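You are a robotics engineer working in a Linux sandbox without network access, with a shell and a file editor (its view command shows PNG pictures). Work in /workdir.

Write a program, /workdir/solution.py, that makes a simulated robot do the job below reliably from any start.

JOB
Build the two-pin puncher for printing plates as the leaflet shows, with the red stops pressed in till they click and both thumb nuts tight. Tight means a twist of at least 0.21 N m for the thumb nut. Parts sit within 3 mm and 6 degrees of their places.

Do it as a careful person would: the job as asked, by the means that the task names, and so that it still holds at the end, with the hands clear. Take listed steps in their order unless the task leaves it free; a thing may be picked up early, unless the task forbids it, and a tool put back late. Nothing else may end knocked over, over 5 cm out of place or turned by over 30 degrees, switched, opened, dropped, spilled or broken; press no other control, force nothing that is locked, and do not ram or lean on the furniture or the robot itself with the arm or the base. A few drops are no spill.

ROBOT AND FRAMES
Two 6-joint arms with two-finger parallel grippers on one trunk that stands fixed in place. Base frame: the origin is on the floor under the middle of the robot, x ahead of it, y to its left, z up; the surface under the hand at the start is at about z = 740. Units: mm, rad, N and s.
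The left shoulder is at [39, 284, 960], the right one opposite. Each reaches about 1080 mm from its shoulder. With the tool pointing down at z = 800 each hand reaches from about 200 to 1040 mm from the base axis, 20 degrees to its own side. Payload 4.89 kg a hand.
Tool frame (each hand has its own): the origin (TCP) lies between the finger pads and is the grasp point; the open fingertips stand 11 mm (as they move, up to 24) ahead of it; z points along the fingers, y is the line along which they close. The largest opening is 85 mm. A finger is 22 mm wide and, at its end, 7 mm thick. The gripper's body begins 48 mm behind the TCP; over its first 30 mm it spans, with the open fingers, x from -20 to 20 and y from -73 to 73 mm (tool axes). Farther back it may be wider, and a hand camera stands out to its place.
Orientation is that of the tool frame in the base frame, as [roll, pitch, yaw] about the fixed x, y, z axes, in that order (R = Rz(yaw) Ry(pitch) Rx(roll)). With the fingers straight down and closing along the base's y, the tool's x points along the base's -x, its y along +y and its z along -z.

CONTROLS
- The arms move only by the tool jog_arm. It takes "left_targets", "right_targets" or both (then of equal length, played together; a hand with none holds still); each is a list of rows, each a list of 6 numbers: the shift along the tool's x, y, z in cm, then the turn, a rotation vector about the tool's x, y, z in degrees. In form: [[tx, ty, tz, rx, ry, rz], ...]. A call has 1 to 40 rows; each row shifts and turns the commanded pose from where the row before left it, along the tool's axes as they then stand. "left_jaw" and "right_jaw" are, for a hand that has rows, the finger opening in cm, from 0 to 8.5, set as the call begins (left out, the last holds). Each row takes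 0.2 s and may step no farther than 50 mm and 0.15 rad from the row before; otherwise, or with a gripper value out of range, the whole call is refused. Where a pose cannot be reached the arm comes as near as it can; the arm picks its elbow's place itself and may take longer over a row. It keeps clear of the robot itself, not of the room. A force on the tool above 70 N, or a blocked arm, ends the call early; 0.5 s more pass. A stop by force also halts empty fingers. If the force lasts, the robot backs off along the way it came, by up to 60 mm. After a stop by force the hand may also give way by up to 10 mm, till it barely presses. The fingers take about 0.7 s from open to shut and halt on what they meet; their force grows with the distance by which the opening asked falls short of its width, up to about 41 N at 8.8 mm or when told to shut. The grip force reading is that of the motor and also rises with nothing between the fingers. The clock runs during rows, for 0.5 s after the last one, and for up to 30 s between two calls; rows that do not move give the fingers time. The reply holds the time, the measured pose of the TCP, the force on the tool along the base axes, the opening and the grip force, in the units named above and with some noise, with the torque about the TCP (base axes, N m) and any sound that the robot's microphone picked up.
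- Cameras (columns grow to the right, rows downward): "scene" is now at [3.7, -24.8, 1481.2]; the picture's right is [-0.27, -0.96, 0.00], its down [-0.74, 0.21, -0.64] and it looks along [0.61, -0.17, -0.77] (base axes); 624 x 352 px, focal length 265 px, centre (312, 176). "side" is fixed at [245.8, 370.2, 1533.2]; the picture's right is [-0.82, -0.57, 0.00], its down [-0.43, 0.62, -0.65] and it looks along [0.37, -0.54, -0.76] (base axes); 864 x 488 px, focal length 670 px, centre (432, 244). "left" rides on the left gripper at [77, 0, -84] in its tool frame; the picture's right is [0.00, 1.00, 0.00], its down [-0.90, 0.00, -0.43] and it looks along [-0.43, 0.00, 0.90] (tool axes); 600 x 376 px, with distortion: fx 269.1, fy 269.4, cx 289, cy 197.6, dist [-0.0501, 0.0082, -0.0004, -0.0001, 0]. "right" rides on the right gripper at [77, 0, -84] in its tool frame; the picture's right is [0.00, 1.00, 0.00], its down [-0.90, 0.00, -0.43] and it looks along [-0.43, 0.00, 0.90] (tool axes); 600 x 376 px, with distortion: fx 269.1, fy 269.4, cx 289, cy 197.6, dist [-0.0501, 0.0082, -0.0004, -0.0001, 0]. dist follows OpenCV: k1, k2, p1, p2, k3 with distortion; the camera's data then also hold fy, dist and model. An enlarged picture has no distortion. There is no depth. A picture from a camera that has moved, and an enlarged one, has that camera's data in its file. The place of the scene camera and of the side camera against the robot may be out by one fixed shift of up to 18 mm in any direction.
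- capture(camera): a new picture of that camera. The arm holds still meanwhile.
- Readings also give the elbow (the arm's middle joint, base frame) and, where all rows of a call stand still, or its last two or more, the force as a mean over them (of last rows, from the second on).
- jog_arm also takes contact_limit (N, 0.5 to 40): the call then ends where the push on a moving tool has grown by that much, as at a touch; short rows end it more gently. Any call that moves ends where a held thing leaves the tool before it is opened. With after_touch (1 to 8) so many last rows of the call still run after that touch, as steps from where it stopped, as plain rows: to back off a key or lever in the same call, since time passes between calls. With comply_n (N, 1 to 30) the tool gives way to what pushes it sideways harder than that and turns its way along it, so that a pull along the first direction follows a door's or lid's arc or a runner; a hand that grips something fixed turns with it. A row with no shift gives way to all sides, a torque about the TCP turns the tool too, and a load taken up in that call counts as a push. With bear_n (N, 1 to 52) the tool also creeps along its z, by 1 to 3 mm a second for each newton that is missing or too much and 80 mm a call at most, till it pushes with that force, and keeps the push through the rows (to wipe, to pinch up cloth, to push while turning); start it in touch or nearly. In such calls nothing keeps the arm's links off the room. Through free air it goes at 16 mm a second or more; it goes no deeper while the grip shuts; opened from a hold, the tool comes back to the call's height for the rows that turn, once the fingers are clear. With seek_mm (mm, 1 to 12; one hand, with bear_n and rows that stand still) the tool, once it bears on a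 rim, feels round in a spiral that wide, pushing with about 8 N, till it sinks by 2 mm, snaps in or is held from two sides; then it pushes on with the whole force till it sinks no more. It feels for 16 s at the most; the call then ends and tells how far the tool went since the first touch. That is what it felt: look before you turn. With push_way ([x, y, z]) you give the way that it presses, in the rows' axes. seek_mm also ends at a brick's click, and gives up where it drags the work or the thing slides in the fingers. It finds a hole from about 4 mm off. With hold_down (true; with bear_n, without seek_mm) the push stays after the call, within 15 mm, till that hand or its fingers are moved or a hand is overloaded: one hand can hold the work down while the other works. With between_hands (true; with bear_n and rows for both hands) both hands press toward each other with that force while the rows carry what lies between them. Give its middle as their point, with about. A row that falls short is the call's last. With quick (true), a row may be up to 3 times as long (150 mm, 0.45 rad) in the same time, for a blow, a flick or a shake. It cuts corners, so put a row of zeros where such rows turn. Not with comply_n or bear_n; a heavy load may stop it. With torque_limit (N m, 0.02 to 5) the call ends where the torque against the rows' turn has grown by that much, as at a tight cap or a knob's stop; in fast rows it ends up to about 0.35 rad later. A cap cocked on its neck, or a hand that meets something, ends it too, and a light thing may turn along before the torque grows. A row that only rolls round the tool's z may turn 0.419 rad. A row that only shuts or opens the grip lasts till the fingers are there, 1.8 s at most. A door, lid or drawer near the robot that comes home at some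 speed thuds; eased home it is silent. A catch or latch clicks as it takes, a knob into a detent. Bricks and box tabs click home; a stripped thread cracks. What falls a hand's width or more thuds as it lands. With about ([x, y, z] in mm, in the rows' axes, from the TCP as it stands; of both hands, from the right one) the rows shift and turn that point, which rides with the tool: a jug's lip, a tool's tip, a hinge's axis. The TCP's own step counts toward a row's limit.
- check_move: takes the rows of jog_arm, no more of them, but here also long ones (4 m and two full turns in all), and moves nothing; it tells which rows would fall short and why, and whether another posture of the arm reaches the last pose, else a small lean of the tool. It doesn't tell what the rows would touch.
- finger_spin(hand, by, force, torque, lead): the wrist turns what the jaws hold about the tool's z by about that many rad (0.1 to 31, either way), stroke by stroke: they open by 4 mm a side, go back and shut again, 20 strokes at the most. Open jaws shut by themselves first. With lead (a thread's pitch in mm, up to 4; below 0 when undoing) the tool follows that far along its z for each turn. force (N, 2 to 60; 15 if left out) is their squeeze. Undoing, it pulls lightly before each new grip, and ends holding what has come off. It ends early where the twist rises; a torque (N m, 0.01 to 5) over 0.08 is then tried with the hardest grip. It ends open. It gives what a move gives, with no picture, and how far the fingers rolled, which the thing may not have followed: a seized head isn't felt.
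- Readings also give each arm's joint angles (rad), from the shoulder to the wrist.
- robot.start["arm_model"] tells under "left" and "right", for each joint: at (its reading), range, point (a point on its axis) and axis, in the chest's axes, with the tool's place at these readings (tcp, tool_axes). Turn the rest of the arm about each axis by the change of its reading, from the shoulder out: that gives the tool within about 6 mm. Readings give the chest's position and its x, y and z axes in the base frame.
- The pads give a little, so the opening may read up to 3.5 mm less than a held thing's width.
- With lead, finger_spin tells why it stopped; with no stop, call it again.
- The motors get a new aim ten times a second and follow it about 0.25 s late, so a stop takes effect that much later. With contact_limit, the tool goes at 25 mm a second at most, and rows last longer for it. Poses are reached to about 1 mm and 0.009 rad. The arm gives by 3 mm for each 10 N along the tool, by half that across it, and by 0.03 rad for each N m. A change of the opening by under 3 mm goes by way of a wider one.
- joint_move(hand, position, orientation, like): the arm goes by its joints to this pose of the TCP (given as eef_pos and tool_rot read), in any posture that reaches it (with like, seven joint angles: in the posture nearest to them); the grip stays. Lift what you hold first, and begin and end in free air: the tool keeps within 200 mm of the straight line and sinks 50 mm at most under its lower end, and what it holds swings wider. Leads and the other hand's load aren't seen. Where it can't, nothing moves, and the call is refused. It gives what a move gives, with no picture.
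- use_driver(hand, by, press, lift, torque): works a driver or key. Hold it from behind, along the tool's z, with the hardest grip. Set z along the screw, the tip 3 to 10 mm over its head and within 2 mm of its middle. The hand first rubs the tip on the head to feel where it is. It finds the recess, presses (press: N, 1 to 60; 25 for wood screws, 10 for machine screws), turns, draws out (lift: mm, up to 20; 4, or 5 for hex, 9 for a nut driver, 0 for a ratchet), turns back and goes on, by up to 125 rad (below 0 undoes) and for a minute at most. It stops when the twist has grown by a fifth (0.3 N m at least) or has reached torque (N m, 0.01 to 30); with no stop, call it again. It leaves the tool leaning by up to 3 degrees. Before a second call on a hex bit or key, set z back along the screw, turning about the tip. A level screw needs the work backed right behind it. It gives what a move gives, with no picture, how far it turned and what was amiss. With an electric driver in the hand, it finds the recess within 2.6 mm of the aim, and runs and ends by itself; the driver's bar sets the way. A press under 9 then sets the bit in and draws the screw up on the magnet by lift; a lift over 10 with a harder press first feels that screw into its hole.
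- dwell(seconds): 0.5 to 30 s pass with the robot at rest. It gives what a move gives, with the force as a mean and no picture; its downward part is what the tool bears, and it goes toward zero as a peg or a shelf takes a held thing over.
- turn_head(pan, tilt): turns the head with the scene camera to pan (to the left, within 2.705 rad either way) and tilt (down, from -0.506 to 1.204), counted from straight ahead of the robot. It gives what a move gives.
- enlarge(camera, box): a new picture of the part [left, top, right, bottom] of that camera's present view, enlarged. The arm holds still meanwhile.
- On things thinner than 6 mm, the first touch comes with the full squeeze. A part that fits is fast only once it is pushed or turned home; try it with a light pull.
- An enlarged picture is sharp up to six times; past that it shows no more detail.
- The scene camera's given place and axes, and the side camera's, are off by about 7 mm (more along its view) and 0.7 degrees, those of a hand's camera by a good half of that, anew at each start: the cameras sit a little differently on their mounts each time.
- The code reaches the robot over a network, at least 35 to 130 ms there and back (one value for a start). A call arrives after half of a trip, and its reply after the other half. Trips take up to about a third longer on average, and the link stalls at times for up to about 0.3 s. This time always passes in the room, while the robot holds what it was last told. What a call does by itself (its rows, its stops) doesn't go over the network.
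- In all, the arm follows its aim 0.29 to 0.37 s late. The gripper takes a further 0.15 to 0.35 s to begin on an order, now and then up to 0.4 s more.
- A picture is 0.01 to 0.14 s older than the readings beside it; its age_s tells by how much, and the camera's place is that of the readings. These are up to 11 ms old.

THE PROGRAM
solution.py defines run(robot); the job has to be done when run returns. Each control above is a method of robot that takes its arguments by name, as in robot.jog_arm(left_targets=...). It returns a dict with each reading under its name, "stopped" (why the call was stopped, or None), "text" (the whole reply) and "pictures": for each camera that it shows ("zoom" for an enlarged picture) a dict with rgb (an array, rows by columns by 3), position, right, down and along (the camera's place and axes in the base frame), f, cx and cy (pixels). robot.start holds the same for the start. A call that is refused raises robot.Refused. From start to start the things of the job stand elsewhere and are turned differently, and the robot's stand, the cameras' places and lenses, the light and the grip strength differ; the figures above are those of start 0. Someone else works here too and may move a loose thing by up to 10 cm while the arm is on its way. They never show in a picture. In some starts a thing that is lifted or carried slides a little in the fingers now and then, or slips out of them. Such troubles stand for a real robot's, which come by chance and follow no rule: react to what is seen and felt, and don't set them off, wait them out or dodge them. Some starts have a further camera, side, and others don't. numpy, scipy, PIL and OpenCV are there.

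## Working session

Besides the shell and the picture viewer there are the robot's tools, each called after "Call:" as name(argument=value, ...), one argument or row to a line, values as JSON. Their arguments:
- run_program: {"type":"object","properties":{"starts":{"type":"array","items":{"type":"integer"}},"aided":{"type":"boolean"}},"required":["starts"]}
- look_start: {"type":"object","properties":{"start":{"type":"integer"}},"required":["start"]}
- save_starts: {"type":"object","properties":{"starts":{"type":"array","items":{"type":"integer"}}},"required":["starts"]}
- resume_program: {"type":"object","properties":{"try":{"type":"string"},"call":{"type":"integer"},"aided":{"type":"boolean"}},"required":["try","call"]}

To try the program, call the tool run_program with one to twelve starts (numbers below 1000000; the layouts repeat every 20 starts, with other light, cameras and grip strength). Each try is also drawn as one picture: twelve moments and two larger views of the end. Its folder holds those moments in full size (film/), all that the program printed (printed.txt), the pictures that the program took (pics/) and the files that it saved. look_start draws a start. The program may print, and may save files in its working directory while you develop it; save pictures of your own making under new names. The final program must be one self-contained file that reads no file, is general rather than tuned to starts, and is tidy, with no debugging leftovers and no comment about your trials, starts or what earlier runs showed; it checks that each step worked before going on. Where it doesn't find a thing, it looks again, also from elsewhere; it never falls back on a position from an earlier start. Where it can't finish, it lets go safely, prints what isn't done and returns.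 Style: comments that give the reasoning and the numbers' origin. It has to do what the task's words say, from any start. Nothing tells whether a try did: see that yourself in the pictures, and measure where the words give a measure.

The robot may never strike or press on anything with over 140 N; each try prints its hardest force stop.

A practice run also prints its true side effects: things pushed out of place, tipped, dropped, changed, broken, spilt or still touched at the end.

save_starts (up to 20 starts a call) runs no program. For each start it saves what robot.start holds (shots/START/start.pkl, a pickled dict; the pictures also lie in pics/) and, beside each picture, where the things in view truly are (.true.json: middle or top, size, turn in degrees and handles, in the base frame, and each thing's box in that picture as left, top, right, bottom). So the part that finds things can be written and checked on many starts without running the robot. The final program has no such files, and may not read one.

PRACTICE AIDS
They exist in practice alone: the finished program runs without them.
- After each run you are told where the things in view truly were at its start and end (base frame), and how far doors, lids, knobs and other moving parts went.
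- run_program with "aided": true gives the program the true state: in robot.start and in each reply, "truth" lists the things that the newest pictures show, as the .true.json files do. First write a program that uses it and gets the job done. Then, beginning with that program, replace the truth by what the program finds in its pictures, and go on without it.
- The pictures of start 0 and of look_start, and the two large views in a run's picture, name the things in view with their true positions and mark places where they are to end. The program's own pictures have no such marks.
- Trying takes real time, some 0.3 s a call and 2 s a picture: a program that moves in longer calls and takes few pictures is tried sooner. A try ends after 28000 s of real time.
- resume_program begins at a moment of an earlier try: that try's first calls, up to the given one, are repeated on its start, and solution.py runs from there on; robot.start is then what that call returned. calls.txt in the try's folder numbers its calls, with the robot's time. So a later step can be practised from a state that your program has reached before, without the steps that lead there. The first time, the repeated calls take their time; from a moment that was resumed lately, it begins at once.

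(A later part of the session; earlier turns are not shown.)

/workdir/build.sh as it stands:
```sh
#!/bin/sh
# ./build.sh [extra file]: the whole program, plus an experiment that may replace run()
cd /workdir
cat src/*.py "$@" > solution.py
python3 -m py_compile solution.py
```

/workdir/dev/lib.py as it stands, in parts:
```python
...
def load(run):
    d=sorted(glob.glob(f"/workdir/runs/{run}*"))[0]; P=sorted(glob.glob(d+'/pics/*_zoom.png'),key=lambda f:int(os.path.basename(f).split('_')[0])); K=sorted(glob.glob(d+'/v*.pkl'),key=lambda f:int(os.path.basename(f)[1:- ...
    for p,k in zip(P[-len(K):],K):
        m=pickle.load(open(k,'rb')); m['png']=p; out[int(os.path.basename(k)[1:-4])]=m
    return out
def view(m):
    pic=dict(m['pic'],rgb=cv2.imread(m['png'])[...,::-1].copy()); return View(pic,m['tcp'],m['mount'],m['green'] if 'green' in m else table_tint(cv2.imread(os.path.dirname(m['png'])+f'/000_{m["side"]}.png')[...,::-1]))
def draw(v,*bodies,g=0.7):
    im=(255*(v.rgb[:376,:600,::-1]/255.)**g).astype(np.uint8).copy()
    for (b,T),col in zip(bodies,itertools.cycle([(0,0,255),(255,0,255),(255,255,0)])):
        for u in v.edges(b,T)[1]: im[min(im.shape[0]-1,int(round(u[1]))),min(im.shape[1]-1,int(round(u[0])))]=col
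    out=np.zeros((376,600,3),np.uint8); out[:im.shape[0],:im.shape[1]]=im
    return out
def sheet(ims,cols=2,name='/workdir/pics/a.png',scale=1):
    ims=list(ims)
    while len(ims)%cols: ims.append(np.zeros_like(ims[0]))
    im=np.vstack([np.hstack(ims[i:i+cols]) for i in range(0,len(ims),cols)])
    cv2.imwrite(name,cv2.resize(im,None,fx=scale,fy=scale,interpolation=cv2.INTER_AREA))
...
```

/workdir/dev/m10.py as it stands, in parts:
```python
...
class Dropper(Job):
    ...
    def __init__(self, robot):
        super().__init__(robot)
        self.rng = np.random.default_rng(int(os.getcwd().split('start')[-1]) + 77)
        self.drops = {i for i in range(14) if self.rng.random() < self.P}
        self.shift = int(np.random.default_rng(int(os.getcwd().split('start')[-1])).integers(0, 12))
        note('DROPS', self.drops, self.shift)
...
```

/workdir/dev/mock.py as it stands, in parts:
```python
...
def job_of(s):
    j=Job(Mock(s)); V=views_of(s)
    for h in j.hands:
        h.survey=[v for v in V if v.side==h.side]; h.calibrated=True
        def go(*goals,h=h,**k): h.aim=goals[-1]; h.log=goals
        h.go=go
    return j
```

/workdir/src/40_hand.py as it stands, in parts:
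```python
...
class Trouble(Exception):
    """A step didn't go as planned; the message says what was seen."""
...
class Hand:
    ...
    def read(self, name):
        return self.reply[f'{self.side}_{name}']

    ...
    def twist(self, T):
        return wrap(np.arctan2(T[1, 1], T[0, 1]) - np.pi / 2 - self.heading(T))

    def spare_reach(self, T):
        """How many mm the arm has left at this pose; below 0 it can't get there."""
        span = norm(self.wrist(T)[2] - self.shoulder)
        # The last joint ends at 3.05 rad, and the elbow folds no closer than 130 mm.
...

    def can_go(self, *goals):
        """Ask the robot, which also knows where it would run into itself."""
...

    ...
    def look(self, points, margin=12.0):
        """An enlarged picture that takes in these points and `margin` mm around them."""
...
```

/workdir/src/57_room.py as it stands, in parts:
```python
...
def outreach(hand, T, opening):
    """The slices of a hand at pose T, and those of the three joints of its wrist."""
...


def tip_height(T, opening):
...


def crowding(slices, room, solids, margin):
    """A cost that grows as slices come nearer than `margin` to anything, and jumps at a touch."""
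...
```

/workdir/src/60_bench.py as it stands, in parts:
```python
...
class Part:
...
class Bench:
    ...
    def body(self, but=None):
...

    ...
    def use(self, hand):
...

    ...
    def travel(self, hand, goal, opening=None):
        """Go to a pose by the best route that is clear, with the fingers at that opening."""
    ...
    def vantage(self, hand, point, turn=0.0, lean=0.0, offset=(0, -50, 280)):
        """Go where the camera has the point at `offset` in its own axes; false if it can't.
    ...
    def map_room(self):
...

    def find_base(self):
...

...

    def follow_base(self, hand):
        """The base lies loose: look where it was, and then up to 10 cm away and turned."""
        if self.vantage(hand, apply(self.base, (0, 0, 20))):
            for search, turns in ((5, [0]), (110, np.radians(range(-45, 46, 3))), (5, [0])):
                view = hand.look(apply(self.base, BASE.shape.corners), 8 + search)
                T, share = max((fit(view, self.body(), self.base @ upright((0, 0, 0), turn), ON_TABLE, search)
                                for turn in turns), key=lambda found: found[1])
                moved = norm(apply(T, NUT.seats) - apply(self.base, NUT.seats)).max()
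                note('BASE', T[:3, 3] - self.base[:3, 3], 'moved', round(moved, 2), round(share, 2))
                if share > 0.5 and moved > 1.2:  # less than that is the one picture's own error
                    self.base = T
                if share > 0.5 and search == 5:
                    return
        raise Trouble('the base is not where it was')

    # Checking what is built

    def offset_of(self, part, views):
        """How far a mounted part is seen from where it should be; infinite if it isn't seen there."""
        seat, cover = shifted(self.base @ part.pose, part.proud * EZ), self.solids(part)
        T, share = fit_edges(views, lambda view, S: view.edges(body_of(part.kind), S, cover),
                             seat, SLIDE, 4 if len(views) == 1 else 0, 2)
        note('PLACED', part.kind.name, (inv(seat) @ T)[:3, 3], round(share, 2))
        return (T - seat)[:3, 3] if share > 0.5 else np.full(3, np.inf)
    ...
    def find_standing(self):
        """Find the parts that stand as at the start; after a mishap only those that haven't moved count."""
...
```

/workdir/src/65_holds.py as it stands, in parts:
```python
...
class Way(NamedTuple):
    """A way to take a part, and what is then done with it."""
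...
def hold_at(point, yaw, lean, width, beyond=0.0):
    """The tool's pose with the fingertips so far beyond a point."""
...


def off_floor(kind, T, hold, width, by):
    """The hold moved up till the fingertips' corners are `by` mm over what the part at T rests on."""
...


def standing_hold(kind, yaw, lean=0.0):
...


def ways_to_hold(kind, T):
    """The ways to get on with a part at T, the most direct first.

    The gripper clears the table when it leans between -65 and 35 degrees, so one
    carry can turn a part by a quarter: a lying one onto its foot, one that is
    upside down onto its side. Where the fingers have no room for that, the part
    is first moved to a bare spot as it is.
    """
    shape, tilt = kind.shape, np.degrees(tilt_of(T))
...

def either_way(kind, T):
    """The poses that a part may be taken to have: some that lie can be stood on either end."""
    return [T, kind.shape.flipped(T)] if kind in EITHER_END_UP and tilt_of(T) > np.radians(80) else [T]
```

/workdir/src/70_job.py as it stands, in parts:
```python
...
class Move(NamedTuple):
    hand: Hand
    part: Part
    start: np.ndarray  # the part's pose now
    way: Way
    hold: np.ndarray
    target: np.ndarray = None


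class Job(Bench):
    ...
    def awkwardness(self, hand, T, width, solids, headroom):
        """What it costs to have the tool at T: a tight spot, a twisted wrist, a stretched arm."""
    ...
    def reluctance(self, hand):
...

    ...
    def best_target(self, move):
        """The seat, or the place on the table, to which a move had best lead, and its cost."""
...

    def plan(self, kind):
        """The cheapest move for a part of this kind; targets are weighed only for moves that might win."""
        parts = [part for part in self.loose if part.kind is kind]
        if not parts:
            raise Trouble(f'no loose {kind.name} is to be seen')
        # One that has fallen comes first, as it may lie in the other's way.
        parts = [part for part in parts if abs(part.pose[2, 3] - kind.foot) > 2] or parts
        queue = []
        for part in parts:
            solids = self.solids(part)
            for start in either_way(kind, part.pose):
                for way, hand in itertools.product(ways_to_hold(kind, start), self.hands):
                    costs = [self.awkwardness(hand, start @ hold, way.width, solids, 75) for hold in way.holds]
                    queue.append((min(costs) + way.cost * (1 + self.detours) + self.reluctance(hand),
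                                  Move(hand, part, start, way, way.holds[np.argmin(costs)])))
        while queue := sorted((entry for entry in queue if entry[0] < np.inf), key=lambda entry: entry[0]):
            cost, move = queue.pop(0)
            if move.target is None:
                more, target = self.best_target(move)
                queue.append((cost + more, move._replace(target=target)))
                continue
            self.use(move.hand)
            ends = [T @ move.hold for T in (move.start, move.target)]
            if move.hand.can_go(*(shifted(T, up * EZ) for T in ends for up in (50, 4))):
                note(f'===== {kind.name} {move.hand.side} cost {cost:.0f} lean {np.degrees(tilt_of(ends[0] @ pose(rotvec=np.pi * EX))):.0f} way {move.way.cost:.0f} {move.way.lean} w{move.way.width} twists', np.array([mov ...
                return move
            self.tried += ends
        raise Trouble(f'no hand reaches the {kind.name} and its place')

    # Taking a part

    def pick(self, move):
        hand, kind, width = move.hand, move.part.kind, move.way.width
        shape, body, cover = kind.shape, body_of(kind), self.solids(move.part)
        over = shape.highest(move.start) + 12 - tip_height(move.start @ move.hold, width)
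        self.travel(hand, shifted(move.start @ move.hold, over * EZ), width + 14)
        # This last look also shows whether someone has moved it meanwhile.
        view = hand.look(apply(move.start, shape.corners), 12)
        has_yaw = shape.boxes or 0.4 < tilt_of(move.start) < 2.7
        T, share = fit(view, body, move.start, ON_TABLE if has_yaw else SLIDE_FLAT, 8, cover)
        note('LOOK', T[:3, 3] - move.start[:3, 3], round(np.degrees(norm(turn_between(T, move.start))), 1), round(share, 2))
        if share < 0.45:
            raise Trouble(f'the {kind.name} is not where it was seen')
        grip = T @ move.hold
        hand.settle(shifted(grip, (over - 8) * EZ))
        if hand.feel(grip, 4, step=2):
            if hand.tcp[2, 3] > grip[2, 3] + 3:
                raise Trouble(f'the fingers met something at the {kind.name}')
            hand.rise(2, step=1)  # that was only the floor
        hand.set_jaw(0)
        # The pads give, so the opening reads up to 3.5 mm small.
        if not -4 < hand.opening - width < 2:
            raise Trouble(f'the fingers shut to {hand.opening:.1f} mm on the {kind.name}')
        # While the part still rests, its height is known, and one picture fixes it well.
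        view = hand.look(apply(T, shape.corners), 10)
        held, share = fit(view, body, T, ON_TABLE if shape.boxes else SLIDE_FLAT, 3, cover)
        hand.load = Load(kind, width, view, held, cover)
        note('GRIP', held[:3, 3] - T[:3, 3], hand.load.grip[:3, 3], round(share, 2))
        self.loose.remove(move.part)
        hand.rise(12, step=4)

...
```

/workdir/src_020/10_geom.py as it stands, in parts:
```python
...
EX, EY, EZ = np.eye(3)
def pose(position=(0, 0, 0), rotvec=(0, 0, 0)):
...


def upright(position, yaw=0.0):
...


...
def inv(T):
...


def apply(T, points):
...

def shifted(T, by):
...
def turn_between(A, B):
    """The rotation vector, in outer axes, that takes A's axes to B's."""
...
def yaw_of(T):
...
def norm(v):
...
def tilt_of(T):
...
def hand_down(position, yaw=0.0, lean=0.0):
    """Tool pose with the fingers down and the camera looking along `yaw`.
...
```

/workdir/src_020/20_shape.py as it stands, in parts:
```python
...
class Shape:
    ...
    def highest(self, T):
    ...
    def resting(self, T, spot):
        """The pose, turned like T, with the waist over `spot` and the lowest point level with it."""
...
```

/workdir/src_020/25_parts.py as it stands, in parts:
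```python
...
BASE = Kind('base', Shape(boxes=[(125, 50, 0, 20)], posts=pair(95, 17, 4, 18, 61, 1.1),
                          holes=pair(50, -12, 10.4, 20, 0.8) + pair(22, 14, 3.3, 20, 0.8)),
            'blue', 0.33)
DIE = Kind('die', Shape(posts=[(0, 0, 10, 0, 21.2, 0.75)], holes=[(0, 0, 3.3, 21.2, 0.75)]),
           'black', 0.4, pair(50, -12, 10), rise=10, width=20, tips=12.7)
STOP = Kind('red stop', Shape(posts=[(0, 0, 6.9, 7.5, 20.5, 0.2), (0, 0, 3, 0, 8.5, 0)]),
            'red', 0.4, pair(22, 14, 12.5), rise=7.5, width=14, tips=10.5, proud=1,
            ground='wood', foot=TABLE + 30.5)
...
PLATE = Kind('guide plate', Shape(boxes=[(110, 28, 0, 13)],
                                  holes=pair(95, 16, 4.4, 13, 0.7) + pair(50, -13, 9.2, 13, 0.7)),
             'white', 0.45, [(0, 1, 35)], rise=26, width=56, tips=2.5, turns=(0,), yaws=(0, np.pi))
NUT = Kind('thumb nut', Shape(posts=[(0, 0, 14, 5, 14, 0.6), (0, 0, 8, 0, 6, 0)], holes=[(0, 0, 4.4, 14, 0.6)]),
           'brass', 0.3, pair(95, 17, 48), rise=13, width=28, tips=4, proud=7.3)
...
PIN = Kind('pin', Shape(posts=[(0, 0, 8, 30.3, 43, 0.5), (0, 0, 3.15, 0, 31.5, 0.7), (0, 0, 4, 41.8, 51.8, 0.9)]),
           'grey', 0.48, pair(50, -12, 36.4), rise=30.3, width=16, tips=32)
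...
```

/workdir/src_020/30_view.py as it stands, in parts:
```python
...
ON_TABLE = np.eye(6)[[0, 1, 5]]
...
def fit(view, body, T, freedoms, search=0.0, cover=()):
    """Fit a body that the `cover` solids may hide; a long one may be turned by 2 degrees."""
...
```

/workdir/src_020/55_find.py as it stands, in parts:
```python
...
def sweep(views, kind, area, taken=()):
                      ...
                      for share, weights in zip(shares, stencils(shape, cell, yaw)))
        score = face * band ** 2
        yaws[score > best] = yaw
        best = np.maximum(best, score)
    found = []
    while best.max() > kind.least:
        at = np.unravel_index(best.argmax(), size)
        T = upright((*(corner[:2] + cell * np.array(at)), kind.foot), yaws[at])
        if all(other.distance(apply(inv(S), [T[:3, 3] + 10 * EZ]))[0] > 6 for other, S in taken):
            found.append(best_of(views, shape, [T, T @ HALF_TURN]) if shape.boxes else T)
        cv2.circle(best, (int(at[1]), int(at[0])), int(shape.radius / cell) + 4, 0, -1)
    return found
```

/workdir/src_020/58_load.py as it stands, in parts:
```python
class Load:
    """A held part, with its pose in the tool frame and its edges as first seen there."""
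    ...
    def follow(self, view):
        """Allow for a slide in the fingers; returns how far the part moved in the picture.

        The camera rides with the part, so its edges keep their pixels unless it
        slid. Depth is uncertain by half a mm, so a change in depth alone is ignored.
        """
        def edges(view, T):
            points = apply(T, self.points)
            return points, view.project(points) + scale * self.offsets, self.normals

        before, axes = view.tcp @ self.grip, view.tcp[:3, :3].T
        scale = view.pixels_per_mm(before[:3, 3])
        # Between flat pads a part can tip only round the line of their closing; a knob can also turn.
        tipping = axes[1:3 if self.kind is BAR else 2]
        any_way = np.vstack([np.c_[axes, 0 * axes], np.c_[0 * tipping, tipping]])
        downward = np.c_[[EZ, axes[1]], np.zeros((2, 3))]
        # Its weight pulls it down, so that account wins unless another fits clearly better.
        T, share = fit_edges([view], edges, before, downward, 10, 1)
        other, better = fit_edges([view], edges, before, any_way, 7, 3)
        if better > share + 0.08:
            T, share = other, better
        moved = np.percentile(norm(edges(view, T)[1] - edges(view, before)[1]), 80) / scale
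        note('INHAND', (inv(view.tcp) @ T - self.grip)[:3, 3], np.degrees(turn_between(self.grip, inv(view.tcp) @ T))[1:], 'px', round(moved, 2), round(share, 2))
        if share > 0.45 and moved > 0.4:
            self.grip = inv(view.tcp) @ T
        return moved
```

```bash
cd /workdir; python3 dev/story.py 024_start8 | cut -c1-170 | tail -22 | grep -v "spring\|pin "; grep -n "===== guide" -A9 runs/024_start8/trace.txt | grep -v "pic\|route" | cut -c1-210 | sed -n '9,16p'; grep "===== guide" runs/024_start8/trace.txt | cut -c1-200; grep -B1 "MISHAP the fingers" runs/024_start8/trace.txt | grep jog | cut -c1-150
```

```text
#520 DROP guide plate [35. 99. 66.]
#520 MISHAP dropped guide plate
    #588 guide plate [847.35 15.46 746.5] (([847.1, 15.9, 746.5]), 0) [(848, 0.91, 1.0, 1)]
#602 MISHAP the fingers met something at the guide plate
    #670 guide plate [847.52 15.33 746.5] (([847.2, 16.1, 746.5]), 0) [(786, 0.87, 1.0, 1)]
#684 MISHAP the fingers met something at the guide plate
    #752 guide plate [847.91 15.26 746.5] (([847.1, 15.6, 746.5]), 0) [(941, 0.94, 1.0, 1)]
#766 MISHAP the fingers met something at the guide plate
    #835 guide plate [847.27 15.5 746.5] (([847.1, 15.6, 746.5]), 0) [(835, 0.91, 1.0, 1)]
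#850 MISHAP the fingers met something at the guide plate
    #919 guide plate [849.17 14.87 746.5] (([848.8, 15.8, 746.5]), 0) [(698, 0.85, 1.0, 1)]
#934 MISHAP the fingers met something at the guide plate
--
844:===== guide plate left cost 1089 lean 24 way 84 None w56 twists [-1.31 -1.39] [847.1   15.89 740.  ] [721.11  60.17 775.  ] spare [91, 220]
846-  #597 t1351 l jog 25r jaw=7 -> [846.3  24.3 787.6] e[-0.3  0.4  0. ] w70.5 g0 F[0. 0. 0.] 
848-LOOK [ 0.16 -0.11  0.  ] 0.2 0.92
849-  #599 t1353 l jog 4r -> [846.4  23.2 783.5] e[-0.4 -0.6 -0.1] w70.5 g0 F[1. 0. 0.] 
850-  #600 t1355 l jog 5r -> [847.2  24.4 781.9] e[0.4 0.6 0.3] w70.5 g0 F[-0.  0.  0.] 
851-  #601 t1357 l jog 6r -> [848.5  24.4 779.8] e[1.7 0.6 0.2] w70.5 g0 F[-0.  0. -0.] 
852-  #602 t1358 l jog 9r limit=4 -> [848.   24.3 777.4] e[ 1.2  0.5 12.3] w70.5 g0 F[ 0. -0.  1.] stopped in row 4 (left hand): TOUCH
===== guide plate left cost 52 lean 0 way 0 None w56 twists [-1.23 -1.25] [868.     8.64 740.  ] [721.11  60.17 775.  ] spare [19, 171]
===== guide plate left cost 1089 lean 24 way 84 None w56 twists [-1.31 -1.39] [847.1   15.89 740.  ] [721.11  60.17 775.  ] spare [91, 220]
===== guide plate left cost 1356 lean 24 way 84 None w56 twists [-1.31 -1.39] [847.25  16.1  740.  ] [721.11  60.17 775.  ] spare [91, 220]
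===== guide plate left cost 1653 lean 24 way 84 None w56 twists [-1.31 -1.39] [847.12  15.63 740.  ] [721.11  60.17 775.  ] spare [91, 220]
===== guide plate right cost 1702 lean 0 way 0 None w56 twists [1.28 1.11] [847.07  15.61 740.  ] [721.11  60.17 775.  ] spare [26, 106]
===== guide plate right cost 1560 lean 16 way 56 None w56 twists [1.36 1.2 ] [848.83  15.8  740.  ] [721.11  60.17 775.  ] spare [53, 148]
  #602 t1358 l jog 9r limit=4 -> [848.   24.3 777.4] e[ 1.2  0.5 12.3] w70.5 g0 F[ 0. -0.  1.] stopped in row 4 (left hand): TOUCH
  #684 t1582 l jog 9r limit=4 -> [846.8  23.9 776.8] e[-0.1  0.1 11.7] w70.3 g0 F[0. 0. 0.] stopped in row 4 (left hand): TOUCH
  #766 t1806 l jog 9r limit=4 -> [847.2  24.4 776.6] e[ 0.3  0.6 11.5] w70.5 g0 F[-0. -1.  0.] stopped in row 5 (left hand): TOUCH
  #850 t2051 r jog 9r limit=4 -> [848.   17.  778.1] e[ 0.2  0.9 15.8] w75.3 g0 F[ 1.  0. -0.] stopped in row 4 (right hand): the force on the tool ch
  #934 t2287 r jog 9r limit=4 -> [849.3  10.4 775.6] e[-0.4  0.2 11. ] w70.5 g0 F[-0. -0.  1.] stopped in row 5 (right hand): the force on the tool ch
```

```bash
cd /workdir && cat > /tmp/a.py <<'E'
exec(open('/workdir/dev/lib.py').read())
M=load('024_start8')
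sheet([draw(view(M[k])) for k in (586,588,598,846) if k in M])
E
python3 /tmp/a.py
```

```text
(no output)
```

View /workdir/pics/a.png

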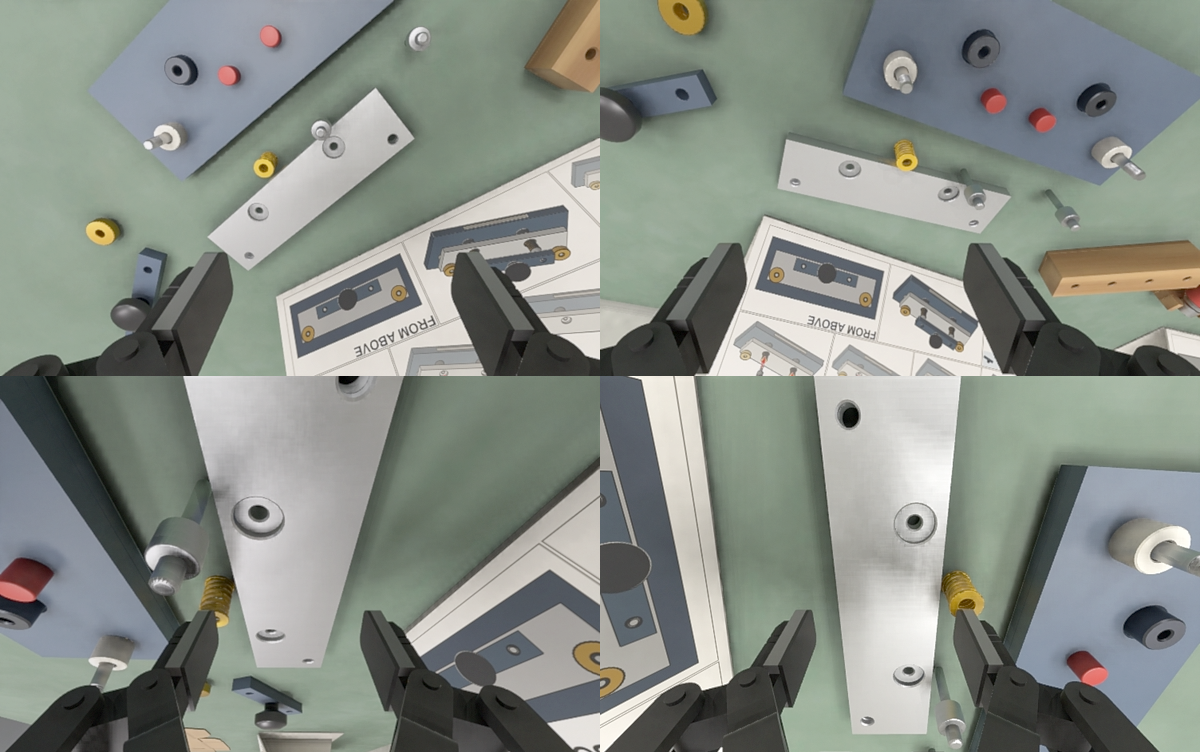

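```bash
cd /workdir && for s in 14 17 2; do python3 dev/story.py 024_start$s | grep -v "MISHAP dropped" | grep -v "red stop \[.*78[01]\.[0-9 ]*\]), 0)" | sed -E 's/\[\([-0-9]+, [0-9.]+, [0-9.]+, [0-9]+\)\]$//' | cut -c1-140; done
```

```text
## 024_start14
#61 MISHAP the die is not where it was seen
    #120 die [704. -8. 750.6] (([704.5, -6.5, 750.6]), 0) 
    #120 die right cost 6 lean 0 way 0 None w20
#131 DROP die [-35. 89. 34.]
    #191 die [588. -224. 750.6] (([588.7, -224.9, 750.6]), 0) 
    #191 die right cost 6 lean 0 way 0 None w20
#220 DROP base shift 63 273
#226 MISHAP the die does not go into its seat
    #274 BASE [5.52 -5.74 0.] moved 8.5 0.17
    #275 BASE [-3.12 62.92 0.] moved 80.74 0.95
    #283 red stop [814. 92. 800.] (([817.3, 91.3, 788.2]), 180) 
    #292 die [496. -400. 750.6] (([496.3, -399.2, 750.6]), 0) 
    #292 die right cost 66 lean 0 way 0 None w20
#327 MISHAP the right hand touches something on its way down
    #392 red stop [798. 88. 790.] (([803. , 87.1, 786.]), 96) 
    #419 red stop [440. -120. 747.56] (([439.3, -124.7, 746.9]), 90) 
#452 DROP red stop [-41. 322. 37.]
    #509 red stop [706. -24. 750.] (([709.9, -22.9, 746.9]), 90) 
    #532 red stop [440. -120. 746.89] (([439.9, -124.1, 746.9]), 90) 
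#611 DROP guide plate [0. -0. 75.]
    #679 guide plate [554. -264. 760.] None 
    #683 guide plate [626. -324. 760.] (([591.3, -295.8, 757.3]), 23) 
#754 DROP thumb nut [86. 125. 14.]
    [('thumb nut', (692.0, -310.0, 751.0), 46)]
    #805 thumb nut [692. -308. 749.5] (([692.5, -309.6, 751.7]), 47) 
    #805 thumb nut right cost 11 lean 32 way 0 None w28
#875 DROP spring [50. -12. 64.]
    #929 spring [582. -364. 780.] (([573. , -377.7, 799.9]), 0) 
#1002 DROP press bar [149. 31. 80.]
    #1060 press bar [694. -416. 770.] (([710.3, -429.8, 768.9]), 9) 
#1070 MISHAP the press bar slipped out of the right hand
    #1128 press bar [697.89 -353.71 770.75] (([698.4, -353.7, 758.9]), 2) 
## 024_start17
#74 DROP die [-41. 32. 33.]
    [('punch die', (783.0, -91.0, 750.0), 90)]
    #133 die [782. -92. 750.6] (([783.4, -90.8, 750.]), 90) 
    #133 die right cost 252 lean 0 way 250 0 w20
    #155 die [480. -120. 750.] (([480.3, -120.1, 750.]), 90) 
    #155 die right cost 44 lean 60 way 0 None w20
#238 DROP red stop [-104. 119. 24.]
    #295 red stop [754. -12. 750.] (([754.5, -9.5, 750.3]), 180) 
    #317 red stop [520. -40. 746.9] (([519.9, -35.9, 746.9]), 90) 
    #341 FASTEN red stop left 0
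#361 DROP spacer [-76. 63. 75.]
    #419 spacer [744. -70. 747.5] (([744.8, -70.2, 747.5]), 0) 
#453 DROP spacer [-259. 175. 36.]
    #515 spacer [810. 166. 747.5] (([809.4, 166.8, 747.5]), 0) 
#607 DROP base shift 61 107
    #620 BASE [20.02 -48.67 0.] moved 57.89 0.76
#625 TROUBLE the thumb nut is not in its seat
    [('spacer', (701.0, -199.0, 767.0), 180), ('punch die', (651.0, -61.0, 760.0), 180)]
    #673 spring [798. -266. 751.85] (([797.9, -266.4, 751.9]), 0) 
    #677 thumb nut [694. -164. 770.] (([692.7, -147. , 795.]), 0) 
    #677 thumb nut right cost 22 lean 0 way 0 None w28
#688 DROP thumb nut [78. 16. 75.]
    [('spacer', (701.0, -199.0, 767.0), 180), ('punch die', (651.0, -61.0, 760.0), 180)]
    #738 thumb nut [694. -164. 770.] (([693.1, -147. , 795.]), 0) 
    #738 thumb nut right cost 23 lean 0 way 0 None w28
#748 MISHAP the thumb nut slipped out of the right hand
    [('spacer', (701.0, -199.0, 767.0), 180), ('punch die', (651.0, -61.0, 760.0), 180)]
    #798 thumb nut [694. -160. 780.] (([698.5, -179.7, 795.]), 0) 
    #798 thumb nut right cost 26 lean 0 way 0 None w28
#868 DROP spring [18. 88. 31.]
    #922 spring [770. -122. 751.85] (([769. , -121.3, 751.9]), 0) 
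#975 MISHAP the pin slipped out of the left hand
    #1033 pin [766. 184. 750.] (([764. , 193.7, 748.]), 90) 
    #1054 pin [640. 120. 748.] (([630.1, 115.7, 748.]), 90) 
#1064 MISHAP the pin slipped out of the left hand
    #1122 pin [526. 20. 776.65] (([521.2, 23.3, 748.]), 90) 
    #1147 pin [480. 40. 747.99] (([474.9, 49.8, 748.]), 90) 
#1178 DROP press bar [55. 75. 58.]
    #1237 press bar [777.23 -154.54 770.75] None 
    #1241 press bar [758. -100. 750.] None 
    #1245 press bar [790. -196. 750.] (([777.1, -154.4, 758.5]), 0) 
## 024_start2
#95 DROP die [50. -14. 33.]
    #158 die [666. -52. 800.] None 
    #162 die [682. -80. 770.] None 
    #166 die [690. -240. 770.] None 
    #171 die [522. 492. 760.] None 
    #176 die [451.12 -65.51 760.6] None 
#176 TROUBLE no loose die is to be seen
    #238 die [650. -240. 800.] None 
    #243 die [550. 464. 780.] None 
    #247 die [510. 492. 780.] None 
    #251 die [574. 472. 760.] None 
    #256 die [451.12 -65.51 760.6] (([452.2, -67.9, 766.2]), 48) 
#312 DROP red stop [-210. -3. 51.]
    #372 red stop [674. 100. 750.] (([678.6, 102.4, 746.9]), 90) 
#374 MISHAP the left hand stopped 9 mm short (None)
#376 TROUBLE the left hand stopped 37 mm short (stopped in row 3 (left hand): the held thing left the tool; the com
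    #435 red stop [530. 136. 750.] (([529.2, 132.6, 746.9]), 90) 
    #458 red stop [360. 0. 746.88] (([357.2, -2.8, 746.9]), 90) 
    #481 FASTEN red stop right 0
#500 DROP spacer [-95. 17. 73.]
    #561 spacer [530. 24. 760.] (([527.5, 24.2, 767.5]), 0) 
#585 MISHAP the spacer is not where it was seen
    #649 spacer [740. 86. 747.5] (([740.5, 86.3, 747.5]), 0) 
#660 DROP spacer [-94. 17. 75.]
    #724 spacer [612. 44. 747.5] (([612.5, 43.9, 747.5]), 0) 
#758 DROP guide plate [-37. 101. 75.]
    #828 guide plate [635.94 -102.66 746.5] (([632.7, -102.7, 756.2]), 21) 
    #832 thumb nut [590. -212. 750.] (([593.8, -204.7, 747.]), 0) 
#865 DROP thumb nut [95. 17. 74.]
    #918 thumb nut [454. -108. 790.] (([438.3, -117.2, 802.9]), 0) 
#948 DROP thumb nut [-96. 18. 74.]
    [('thumb nut', (598.0, -58.0, 747.0), 180), ('spacer', (438.0, -118.0, 767.0), 180)]
    #998 thumb nut [596. -58. 749.5] (([597.6, -57.9, 747.]), 180) 
    #998 thumb nut right cost 13 lean 30 way 0 -1.0471975511965976 w28
    #1021 thumb nut [360. 40. 754.] (([359.2, 44.6, 754.]), 90) 
    #1021 thumb nut left cost 11 lean 60 way 0 None w28
#1091 DROP base shift 75 252
#1096 MISHAP the right hand touches something on its way down
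    #1148 BASE [3.69 1.9 0.] moved 4.63 0.15
    #1149 BASE [15.43 56.65 0.] moved 61.88 0.44
    #1150 BASE [3.81 2.41 0.] moved 5.01 0.15
#1150 TROUBLE the base is not where it was
    #1194 BASE [-1.89 4.49 0.] moved 5.17 0.14
    #1195 BASE [23.66 71. 0.] moved 77.29 0.82
    #1206 spring [542. -356. 751.85] (([540.6, -356.8, 751.9]), 0) 
#1258 DROP pin [-257. 47. 50.]
    #1318 pin [790. 60. 750.] (([794.5, 67.7, 748.]), 90) 
    #1339 pin [440. 120. 748.] (([445. , 129.7, 748.]), 90) 
#1370 DROP press bar [40. 40. 100.]
    #1430 press bar [603.34 -158.77 770.75] (([593. , -158.9, 757.1]), 73) 
```

```bash
cd /workdir && awk '/^  #372 /,/^  #378 /' runs/024_start2/trace.txt | grep -v "pic$" | cut -c1-330; awk '/^  #1060 /,/^  #1072 /' runs/024_start14/trace.txt | grep -v "pic$\|FOUND" | cut -c1-200;  awk '/^  #607 /,/^  #621 /' runs/024_start17/trace.txt | grep -v "pic$\|FOUND" | cut -c1-200
```

```text
EXAMINE red stop [674. 100. 750.] (array([678.6, 102.4, 746.9]), 90) [(149, np.float64(0.83), np.float32(0.99), 90)]
FOUND [('guide plate', 670, -130), ('press bar', 440, -360), ('spring', 542, -358), ('spring', 748, -106), ('spacer', 404, 118), ('spacer', 732, 4), ('thumb nut', 526, -196), ('thumb nut', 586, -202), ('pin', 604, 142), ('pin', 782, 134), ('red stop', 685, 110)]
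===== red stop left cost 4075 lean 0 way 250 0 w14 twists [ 1.16 -0.88] [685.17 110.32 746.9 ] [360.  -14.  746.9] spare [233, 416]
  route 10 
  #373 t904 l jog 8r jaw=2.8 -> [680.5  97.7 799.7] e[ 4.3 -1.8  9.9] w30.0 g4 F[ 0. -6. 20.] 
  #374 t906 l jog 4r jaw=2.8 -> [673.1 102.2 782.1] e[-3.1  2.7 -7.7] w32.9 g1 F[ 1. -0.  5.] 
MISHAP the left hand stopped 9 mm short (None)
  #375 t912 l jog 6r jaw=2.4 -> [673.  102.3 782.2] e[-0.1  0.1  0.1] w29.6 g15 F[-1.  0.  6.] 
  #376 t914 l jog 8r -> [672.7 102.4 790.2] e[0. 0. 0.] w28.2 g1 F[ 0. -0.  4.] stopped in row 3 (left hand): the held thing left the tool; the commanded pose is now the measured one
TROUBLE the left hand stopped 37 mm short (stopped in row 3 (left hand): the held thing left the tool; the commanded pose is now the measured one)
  route 45 
  #377 t915 l jog 4r -> [673.1 103.  824.5] e[ 0.4  0.6 -2.3] w24.2 g0 F[-1.  0.  0.] 
  #378 t921 l jog 20r jaw=8.5 -> [ 348.8  499.1 1073.6] e[-1.2 -0.9 -1.4] w85.1 g0 F[ 0.  0. -1.] 
EXAMINE press bar [ 694. -416.  770.] (array([ 710.3, -429.8,  768.9]), 9) [(581, np.float64(0.92), np.float32(0.7), 9)]
===== press bar right cost 17 lean 9 way 0 None w40 twists [ 1.15 -2.06] [ 708.17 -427.94  750.6 ] [ 528.82 -355.92  819.4 ] spare [240, 434]
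  route 11 
  #1061 t2714 r jog 7r jaw=5.4 -> [ 713.7 -432.1  829. ] e[0.3 0.3 0.3] w54.0 g0 F[-1. -0. -1.] 
LOOK [ 0.5  -0.17  0.  ] 0.2 0.89
  #1063 t2716 r jog 4r -> [ 713.7 -433.1  824.8] e[-0.2 -0.5  0.1] w54.0 g0 F[ 0.  1. -0.] 
  #1064 t2718 r jog 6r -> [ 714.6 -433.   822.8] e[ 0.7 -0.4  0.1] w54.0 g0 F[-0.  1.  1.] 
  #1065 t2720 r jog 6r -> [ 714.7 -433.2  821. ] e[ 0.8 -0.6  0.3] w54.0 g0 F[ 0. -1. -0.] 
  #1066 t2724 r jog 15r limit=4 -> [ 714.5 -433.3  794.7] e[ 0.6 -0.7  0.1] w54.0 g0 F[-1.  0. -0.] 
  #1067 t2726 r jog 6r jaw=0 -> [ 714.4 -433.2  794.8] e[ 0.5 -0.6  0.2] w40.0 g42 F[-1. -0.  0.] 
GRIP [ 0.59 -0.72  0.  ] [ 0.07  0.03 44.71] 0.79
  #1069 t2729 r jog 6r -> [ 714.8 -433.   807.8] e[ 0.9 -0.4  1.2] w40.0 g41 F[ 0.  0. -3.] 
  route 121 [110, 110, 110, 80, 77, 67, 86, 97, 127, 127, 127, 127, 126, 126, 111, 111, 110, 119, 149, 149, 149, 148, 148, 147]
  #1070 t2733 r jog 40r -> [ 685.3 -326.   862.1] e[0. 0. 0.] w0.1 g23 F[ 0. -0. -1.] stopped in row 17 (right hand): the held thing left the tool; the commanded pose is now the measured one
MISHAP the press bar slipped out of the right hand
  #1071 t2736 r jog 6r jaw=5 -> [ 685.3 -326.   862. ] e[ 0.   0.  -0.1] w49.5 g0 F[-0.  1.  0.] 
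  #1072 t2738 r jog 8r -> [ 685.2 -326.   907.1] e[-0.1  0.   0. ] w49.5 g0 F[ 0.  1. -0.] 
  #607 t1413 r jog 6r -> [ 609.4 -353.9  780.5] e[-0.7  0.8  0.8] w28.1 g40 F[-1.  1. -0.] 
DROP base shift 61 107
  route 53 [42, 65, 66, 66, 66, 66, 66, 86, 90, 103, 103, 103, 103]
  #608 t1418 r jog 20r -> [ 691.6 -144.6  841.4] e[-1.7  1.4  0.6] w28.1 g40 F[-1. -1. -1.] 
INHAND [-0. -0.  0.] [ 0. -0.] px 0.01 0.94
  #610 t1420 r jog 4r -> [ 691.5 -145.6  835.3] e[-1.8  0.4 -0.5] w28.1 g40 F[ 0. -0. -0.] 
  #611 t1421 r jog 5r -> [ 693.5 -145.3  833. ] e[ 0.2  0.7 -0.8] w28.1 g40 F[-0.  0. -0.] 
  #612 t1423 r jog 5r -> [ 693.3 -145.6  830.8] e[ 0.   0.4 -1. ] w28.1 g40 F[-0.  0. -1.] 
  #613 t1427 r jog 22r limit=4 -> [ 693.5 -146.5  815.7] e[ 0.2 -0.5  4.9] w28.1 g40 F[-0. -1.  1.] stopped in row 18 (right hand): the force on the tool changed by as much as was asked; the commanded
DEPTH [ 0.01 -0.52 -0.1 ] 
  #614 t1430 r jog 6r jaw=3.8 -> [ 693.5 -146.6  815.6] e[ 0.2 -0.6 -0.1] w37.6 g0 F[ 0.  0. -1.] 
  #615 t1432 r jog 7r -> [ 693.3 -146.6  833.6] e[ 0.  -0.6 -0.2] w37.6 g0 F[-0. -1.  0.] 
  route 15 
  #617 t1433 r jog 4r -> [ 693.  -145.5  837.7] e[-0.3  0.6 -0.4] w38.1 g0 F[-0. -0. -1.] 
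  #618 t1436 r jog 9r jaw=8.5 -> [653.1 -55.7 951. ] e[ 0.5 -1.4  1. ] w85.2 g0 F[ 0.  0. -0.] 
BASE [ 0.14 -0.41  0.  ] moved 0.54 0.28
BASE [ 20.02 -48.67   0.  ] moved 57.89 0.76
```

```bash
cd /workdir && cat > /tmp/a.py <<'E'
exec(open('/workdir/dev/lib.py').read())
M=load('024_start2')
sheet([draw(view(M[k])) for k in (370,372,174,176) if k in M])
E
python3 /tmp/a.py
```

```text
(no output)
```

View /workdir/pics/a.png

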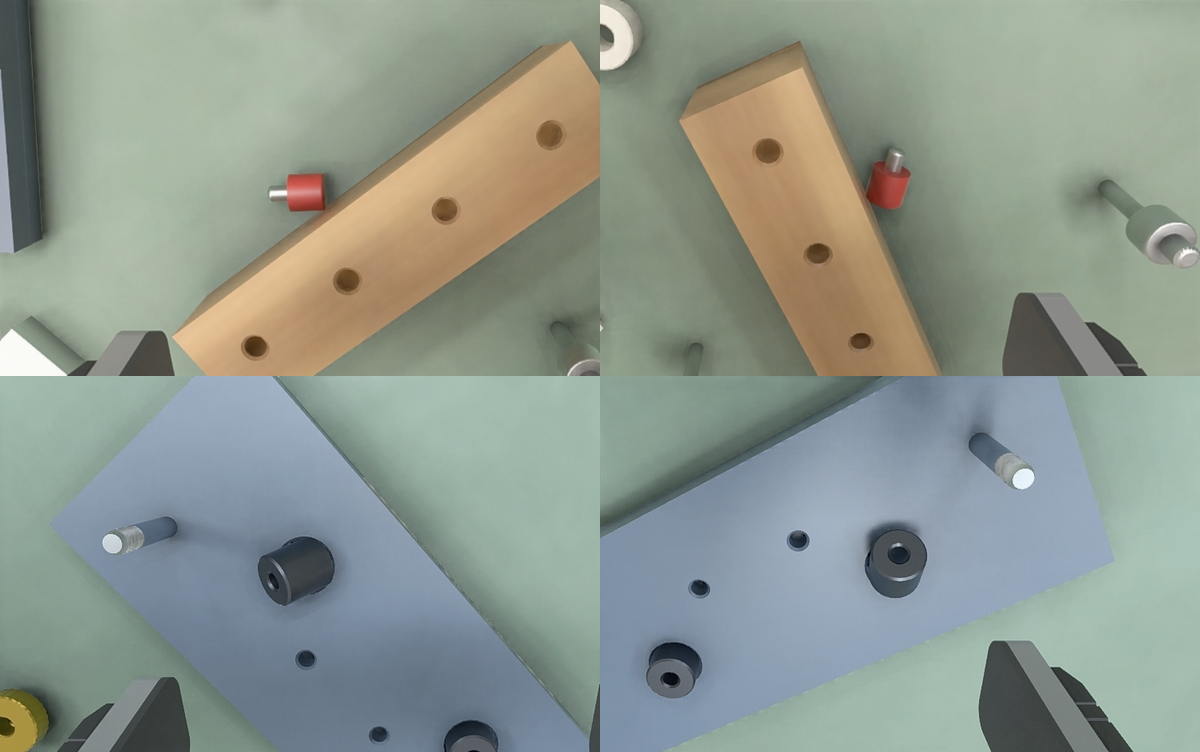

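```bash
cd /workdir && python3 - <<'E'
def sub(p,a,b):
    s=open(p).read(); assert s.count(a)==1,(p,a,s.count(a)); open(p,'w').write(s.replace(a,b))
p='src/65_holds.py'
s=open(p).read()
a=s.index('def ways_to_hold'); b=s.index('def either_way')
s=s[:a]+'''def upright_ways(kind, T):
    """Ways to take a part as it stands; the plate also off its middle, in case something stands beside it."""
    asides = (0, 15, -15, 30, -30) if kind is PLATE else (0,)
    for lean, yaw, aside in itertools.product(np.radians((0, 8, 16, 24)), kind.yaws, asides):
        holds = [off_floor(kind, T, pose(aside * EX) @ standing_hold(kind, yaw + turn, lean), kind.width, 2)
                 for turn in kind.turns]
        yield Way(200 * lean + 8 * abs(aside), holds, kind.width)
        if not aside:  # a last resort, where only the other hand reaches the seat
            yield Way(5000 + 200 * lean, holds[::3], kind.width, lean)


def low_hold(kind, T, point, width, yaw, lean, end_lean, floor):
    """With the fingertips past the point, and `floor` mm off the floor when the hand has turned to `end_lean`."""
    hold = off_floor(kind, T, inv(T) @ hold_at(point, yaw, lean, width, 8), width, 2)
    return off_floor(kind, hand_down((0, 0, 0), 0, end_lean) @ inv(hold), hold, width, floor)


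def turning_ways(kind, T):
    """Ways to turn a fallen part toward upright.

    The gripper clears the table when it leans between -65 and 35 degrees, so one
    carry can turn a part by a quarter: a lying one onto its foot, one that is
    upside down onto its side.
    """
    waist, tilt, top_end = apply(T, kind.shape.waist), tilt_of(T), np.arctan2(T[1, 2], T[0, 2])
    if tilt < np.radians(100):
        # Fingertips 4 mm lower than usual leave it 2 mm short of its seat at most.
        holds = [low_hold(kind, T, waist, kind.width, top_end, -2 * tilt / 3, tilt / 3, max(2, kind.tips - 4))]
        yield Way(0, holds, kind.width)
        if kind not in (STOP, PIN):  # these would topple on the table
            yield Way(250, holds, kind.width, tilt / 3)
    elif tilt > np.radians(160):
        # A stop's head is so small that it has to be let go 3 mm over the table.
        lean = np.radians(30)
        holds = [low_hold(kind, T, waist, kind.width, top_end + turn, lean, -2 * lean, -3) for turn in kind.turns]
        yield Way(0, holds, kind.width, -2 * lean)


def shifting_ways(kind, T):
    """Ways to move a part to a bare spot as it lies, when the fingers have no room for more.

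    Next to a wall they have to close along it, and off the part's middle. One
    that lies askew to them is then turned square by the squeeze.
    """
    shape, top_end = kind.shape, np.arctan2(T[1, 2], T[0, 2])
    points = apply(T, np.vstack(shape.hulls))
    for angle in range(0, 180, 180 if shape.boxes else 15):
        ahead, across, _ = upright((0, 0, 0), top_end + np.radians(angle))[:3, :3].T
        middle, width = apply(T, shape.waist), kind.width
        if angle:
            spread = (points - middle) @ across
            middle, width = middle + across * (spread.max() + spread.min()) / 2, np.ptp(spread)
        # The fingertips come further out as they close, so allow for the least width that it may turn to.
        least = min(width, kind.width) if angle % 90 else width
        for aside in (0, 6, -6):
            holds = [low_hold(kind, T, middle + aside * ahead, least, top_end + np.radians(yaw), 0, 0, 2)
                     for yaw in (angle, angle + 180)]
            yield Way(250 + 100 * bool(angle) + 100 * bool(angle % 90) + 10 * abs(aside), holds, width, 0)


def ways_to_hold(kind, T):
    """The ways to get on with a part at T, the most direct first. The plate is taken square however it leans."""
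    standing = tilt_of(T) < np.radians(25) or kind is PLATE
    yield from upright_ways(kind, T) if standing else turning_ways(kind, T)
    if not (standing and kind.shape.boxes):
        yield from shifting_ways(kind, T)


'''+s[b:]
open(p,'w').write(s)

p='src/70_job.py'
s=open(p).read()
a=s.index('    def plan(self'); b=s.index('    # Taking a part')
s=s[:a]+'''    def best_hold(self, move):
        solids = self.solids(move.part)
        return min(((self.awkwardness(move.hand, move.start @ hold, move.way.width, solids, 75), hold)
                    for hold in move.way.holds), key=lambda found: found[0])

    def plan(self, kind):
        """The cheapest move for a part of this kind; only the one in the lead is worked out further."""
        parts = [part for part in self.loose if part.kind is kind]
        if not parts:
            raise Trouble(f'no loose {kind.name} is to be seen')
        # One that has fallen comes first, as it may lie in the other's way.
        parts = [part for part in parts if abs(part.pose[2, 3] - kind.foot) > 2] or parts
        queue = [(way.cost * (1 + self.detours) + self.reluctance(hand), Move(hand, part, start, way))
                 for part in parts for start in either_way(kind, part.pose)
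                 for way in ways_to_hold(kind, start) for hand in self.hands]
        while queue := sorted((entry for entry in queue if entry[0] < np.inf), key=lambda entry: entry[0]):
            cost, move = queue.pop(0)
            if move.hold is None:
                more, hold = self.best_hold(move)
                queue.append((cost + more, move._replace(hold=hold)))
            elif move.target is None:
                more, target = self.best_target(move)
                queue.append((cost + more, move._replace(target=target)))
            else:
                self.use(move.hand)
                ends = [T @ move.hold for T in (move.start, move.target)]
                if move.hand.can_go(*(shifted(T, up * EZ) for T in ends for up in (50, 4))):
                    note(f'===== {kind.name} {move.hand.side} cost {cost:.0f} lean {np.degrees(tilt_of(ends[0] @ pose(rotvec=np.pi * EX))):.0f} way {move.way.cost:.0f} {move.way.lean} w{move.way.width:.0f} twists', np.array([move.hand.twist(T) for T in ends]), move.start[:3, 3], move.target[:3, 3], 'spare', [round(move.hand.spare_reach(T)) for T in ends])
                    return move
                self.tried += ends
        raise Trouble(f'no hand reaches the {kind.name} and its place')

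'''+s[b:]
open(p,'w').write(s)
sub(p,"    hold: np.ndarray\n","    hold: np.ndarray = None\n")
sub(p,"""        over = shape.highest(move.start) + 12 - tip_height(move.start @ move.hold, width)
        self.travel(hand, shifted(move.start @ move.hold, over * EZ), width + 14)
""","""        grip = move.start @ move.hold
        # Where the hand may graze something, the guarded part of its way begins higher.
        overs = shape.highest(move.start) + 12 - tip_height(grip, width) + np.arange(0, 60, 10)
        over = min(overs, key=lambda up: crowding(outreach(hand, shifted(grip, (up - 8) * EZ), width + 14),
                                                  self.room, cover, 0))
        self.travel(hand, shifted(grip, over * EZ), width + 14)
""")
sub(p,"""        # The pads give, so the opening reads up to 3.5 mm small.
        if not -4 < hand.opening - width < 2:
""","""        # The pads give, so the opening reads up to 3.5 mm small. To be shifted, a part may sit anyhow.
        if not (4 if move.way.lean == 0 else width - 4) < hand.opening < width + 2:
""")
sub(p,"hand.load = Load(kind, width, view, held, cover)","hand.load = Load(kind, hand.opening, view, held, cover)")
p='src/58_load.py'
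sub(p,"""        moved = np.percentile(norm(edges(view, T)[1] - edges(view, before)[1]), 80) / scale
        note('INHAND', (inv(view.tcp) @ T - self.grip)[:3, 3], np.degrees(turn_between(self.grip, inv(view.tcp) @ T))[1:], 'px', round(moved, 2), round(share, 2))
        if share > 0.45 and moved > 0.4:
            self.grip = inv(view.tcp) @ T
        return moved
""","""        note('INHAND', (inv(view.tcp) @ T - self.grip)[:3, 3], np.degrees(turn_between(self.grip, inv(view.tcp) @ T))[1:], round(share, 2))
        if share > 0.45 and np.percentile(norm(edges(view, T)[1] - edges(view, before)[1]), 80) > 0.4 * scale:
            self.grip = inv(view.tcp) @ T
""")
sub(p,"Allow for a slide in the fingers; returns how far the part moved in the picture.","Allow for a slide in the fingers.")
p='src/55_find.py'
sub(p,"[T[:3, 3] + 10 * EZ]","[T[:3, 3] + 15 * EZ]")
p='src/60_bench.py'
s=open(p).read()
a=s.index('    def follow_base'); b=s.index('    # Checking what is built')
s=s[:a]+'''    def follow_base(self, hand):
        """The base lies loose: look where it was, then up to 10 cm away and turned, then where it seems to be."""
        T, near, far = self.base, (5, [0]), (110, np.radians(range(-45, 46, 3)))
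        for search, turns in (near, far, near, far, near):
            if search == 5 and not self.vantage(hand, apply(T, (0, 0, 20))):
                break
            view = hand.look(apply(T, BASE.shape.corners), 8 + search)
            T, share = max((fit(view, self.body(), T @ upright((0, 0, 0), turn), ON_TABLE, search) for turn in turns),
                           key=lambda found: found[1])
            moved = norm(apply(T, NUT.seats) - apply(self.base, NUT.seats)).max()
            note('BASE', T[:3, 3] - self.base[:3, 3], 'moved', round(moved, 2), round(share, 2))
            if search == 5 and share > 0.5:
                if moved > 1.2:  # less than that is the one picture's own error
                    self.base = T
                return
        raise Trouble('the base is not where it was')

'''+s[b:]
open(p,'w').write(s)
E
cat dev/mock.py | head -50; cat > /tmp/a.py <<'E'
exec(open('/workdir/dev/mock.py').read())
def note(*a):
    if a[0].startswith('====='): print(*a)
j=job_of(2); j.find_base(); j.map_room(); j.find_standing()
print(j.block[:3,3],np.degrees(yaw_of(j.block)))
j.loose=[p for p in j.loose if p.kind not in (DIE,STOP)]
R=np.eye(4)
import time
for ang in (0,20,35,60,90,140):
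    ax=j.block[:3,:3]@np.array([np.cos(np.radians(ang)),np.sin(np.radians(ang)),0])
    for kind in (STOP,PIN,DIE):
        T=pose(rotvec=np.pi/2*np.cross(EZ,ax)); T=kind.shape.resting(T,apply(j.block,(-50,60,0)))
        gap=apply(inv(j.block)@T,np.vstack(kind.shape.hulls))[:,1].min()-20
        T=shifted(T,-gap*j.block[:3,1]); keep=j.loose; j.loose=[p for p in keep if p.kind is not kind and p.kind is not PIN]+[Part(kind,T)]
        t=time.time(); print(ang,end=' '); 
        def note(*a):
            if a[0].startswith('====='): print(a[0][6:-7],round(time.time()-t))
        j.plan(kind); j.loose=keep
E
python3 /tmp/a.py
```

```text
import glob,sys,os,time
for f in sorted(glob.glob('/workdir/src/*.py')): exec(open(f).read())
exec(open('/workdir/dev/lib.py').read().split('\n',2)[2])
def note(*a): pass
class Mock:
    class Refused(Exception): pass
    def __init__(s,n): s.start=pickle.load(open(f'/workdir/shots/{n}/start.pkl','rb'))
    def check_move(s,**k): return {'text':'ok'}
def job_of(s):
    j=Job(Mock(s)); V=views_of(s)
    for h in j.hands:
        h.survey=[v for v in V if v.side==h.side]; h.calibrated=True
        def go(*goals,h=h,**k): h.aim=goals[-1]; h.log=goals
        h.go=go
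    return j
[707.02 115.65 740.  ] -94.91140855946621
0 red stop left cost 675 lean 0 way 410 0 w21 1
0 pin left cost 516 lean 0 way 510 0 w52 1
0 die left cost 510 lean 0 way 410 0 w21 2
20 red stop left cost 820 lean 0 way 510 0 w22 1
20 pin left cost 381 lean 0 way 350 0 w52 1
20 die left cost 587 lean 0 way 510 0 w26 2
35 red stop left cost 706 lean 0 way 510 0 w23 1
35 pin left cost 451 lean 0 way 450 0 w48 1
35 die left cost 552 lean 0 way 510 0 w28 3
60 red stop left cost 518 lean 0 way 510 0 w19 1
60 pin left cost 311 lean 0 way 310 0 w16 1
60 die left cost 513 lean 0 way 510 0 w28 2
90 red stop left cost 314 lean 0 way 310 0 w14 1
90 pin left cost 250 lean 0 way 250 0 w16 1
90 die left cost 387 lean 0 way 310 0 w20 2
140 red stop left cost 652 lean 0 way 510 0 w21 1
140 pin left cost 450 lean 0 way 450 0 w42 1
140 die left cost 548 lean 0 way 510 0 w29 2
```

```bash
cd /workdir && sed -i 's/integers(0, 12))/integers(0, 30))/' dev/m10.py && ./build.sh dev/m10.py; rm -rf src_024; cp -r src src_024; du -sh runs; df -h /workdir | tail -1
```

```text
2.0G	runs
/dev/vda        252G  3.5G   78G   5% /
```

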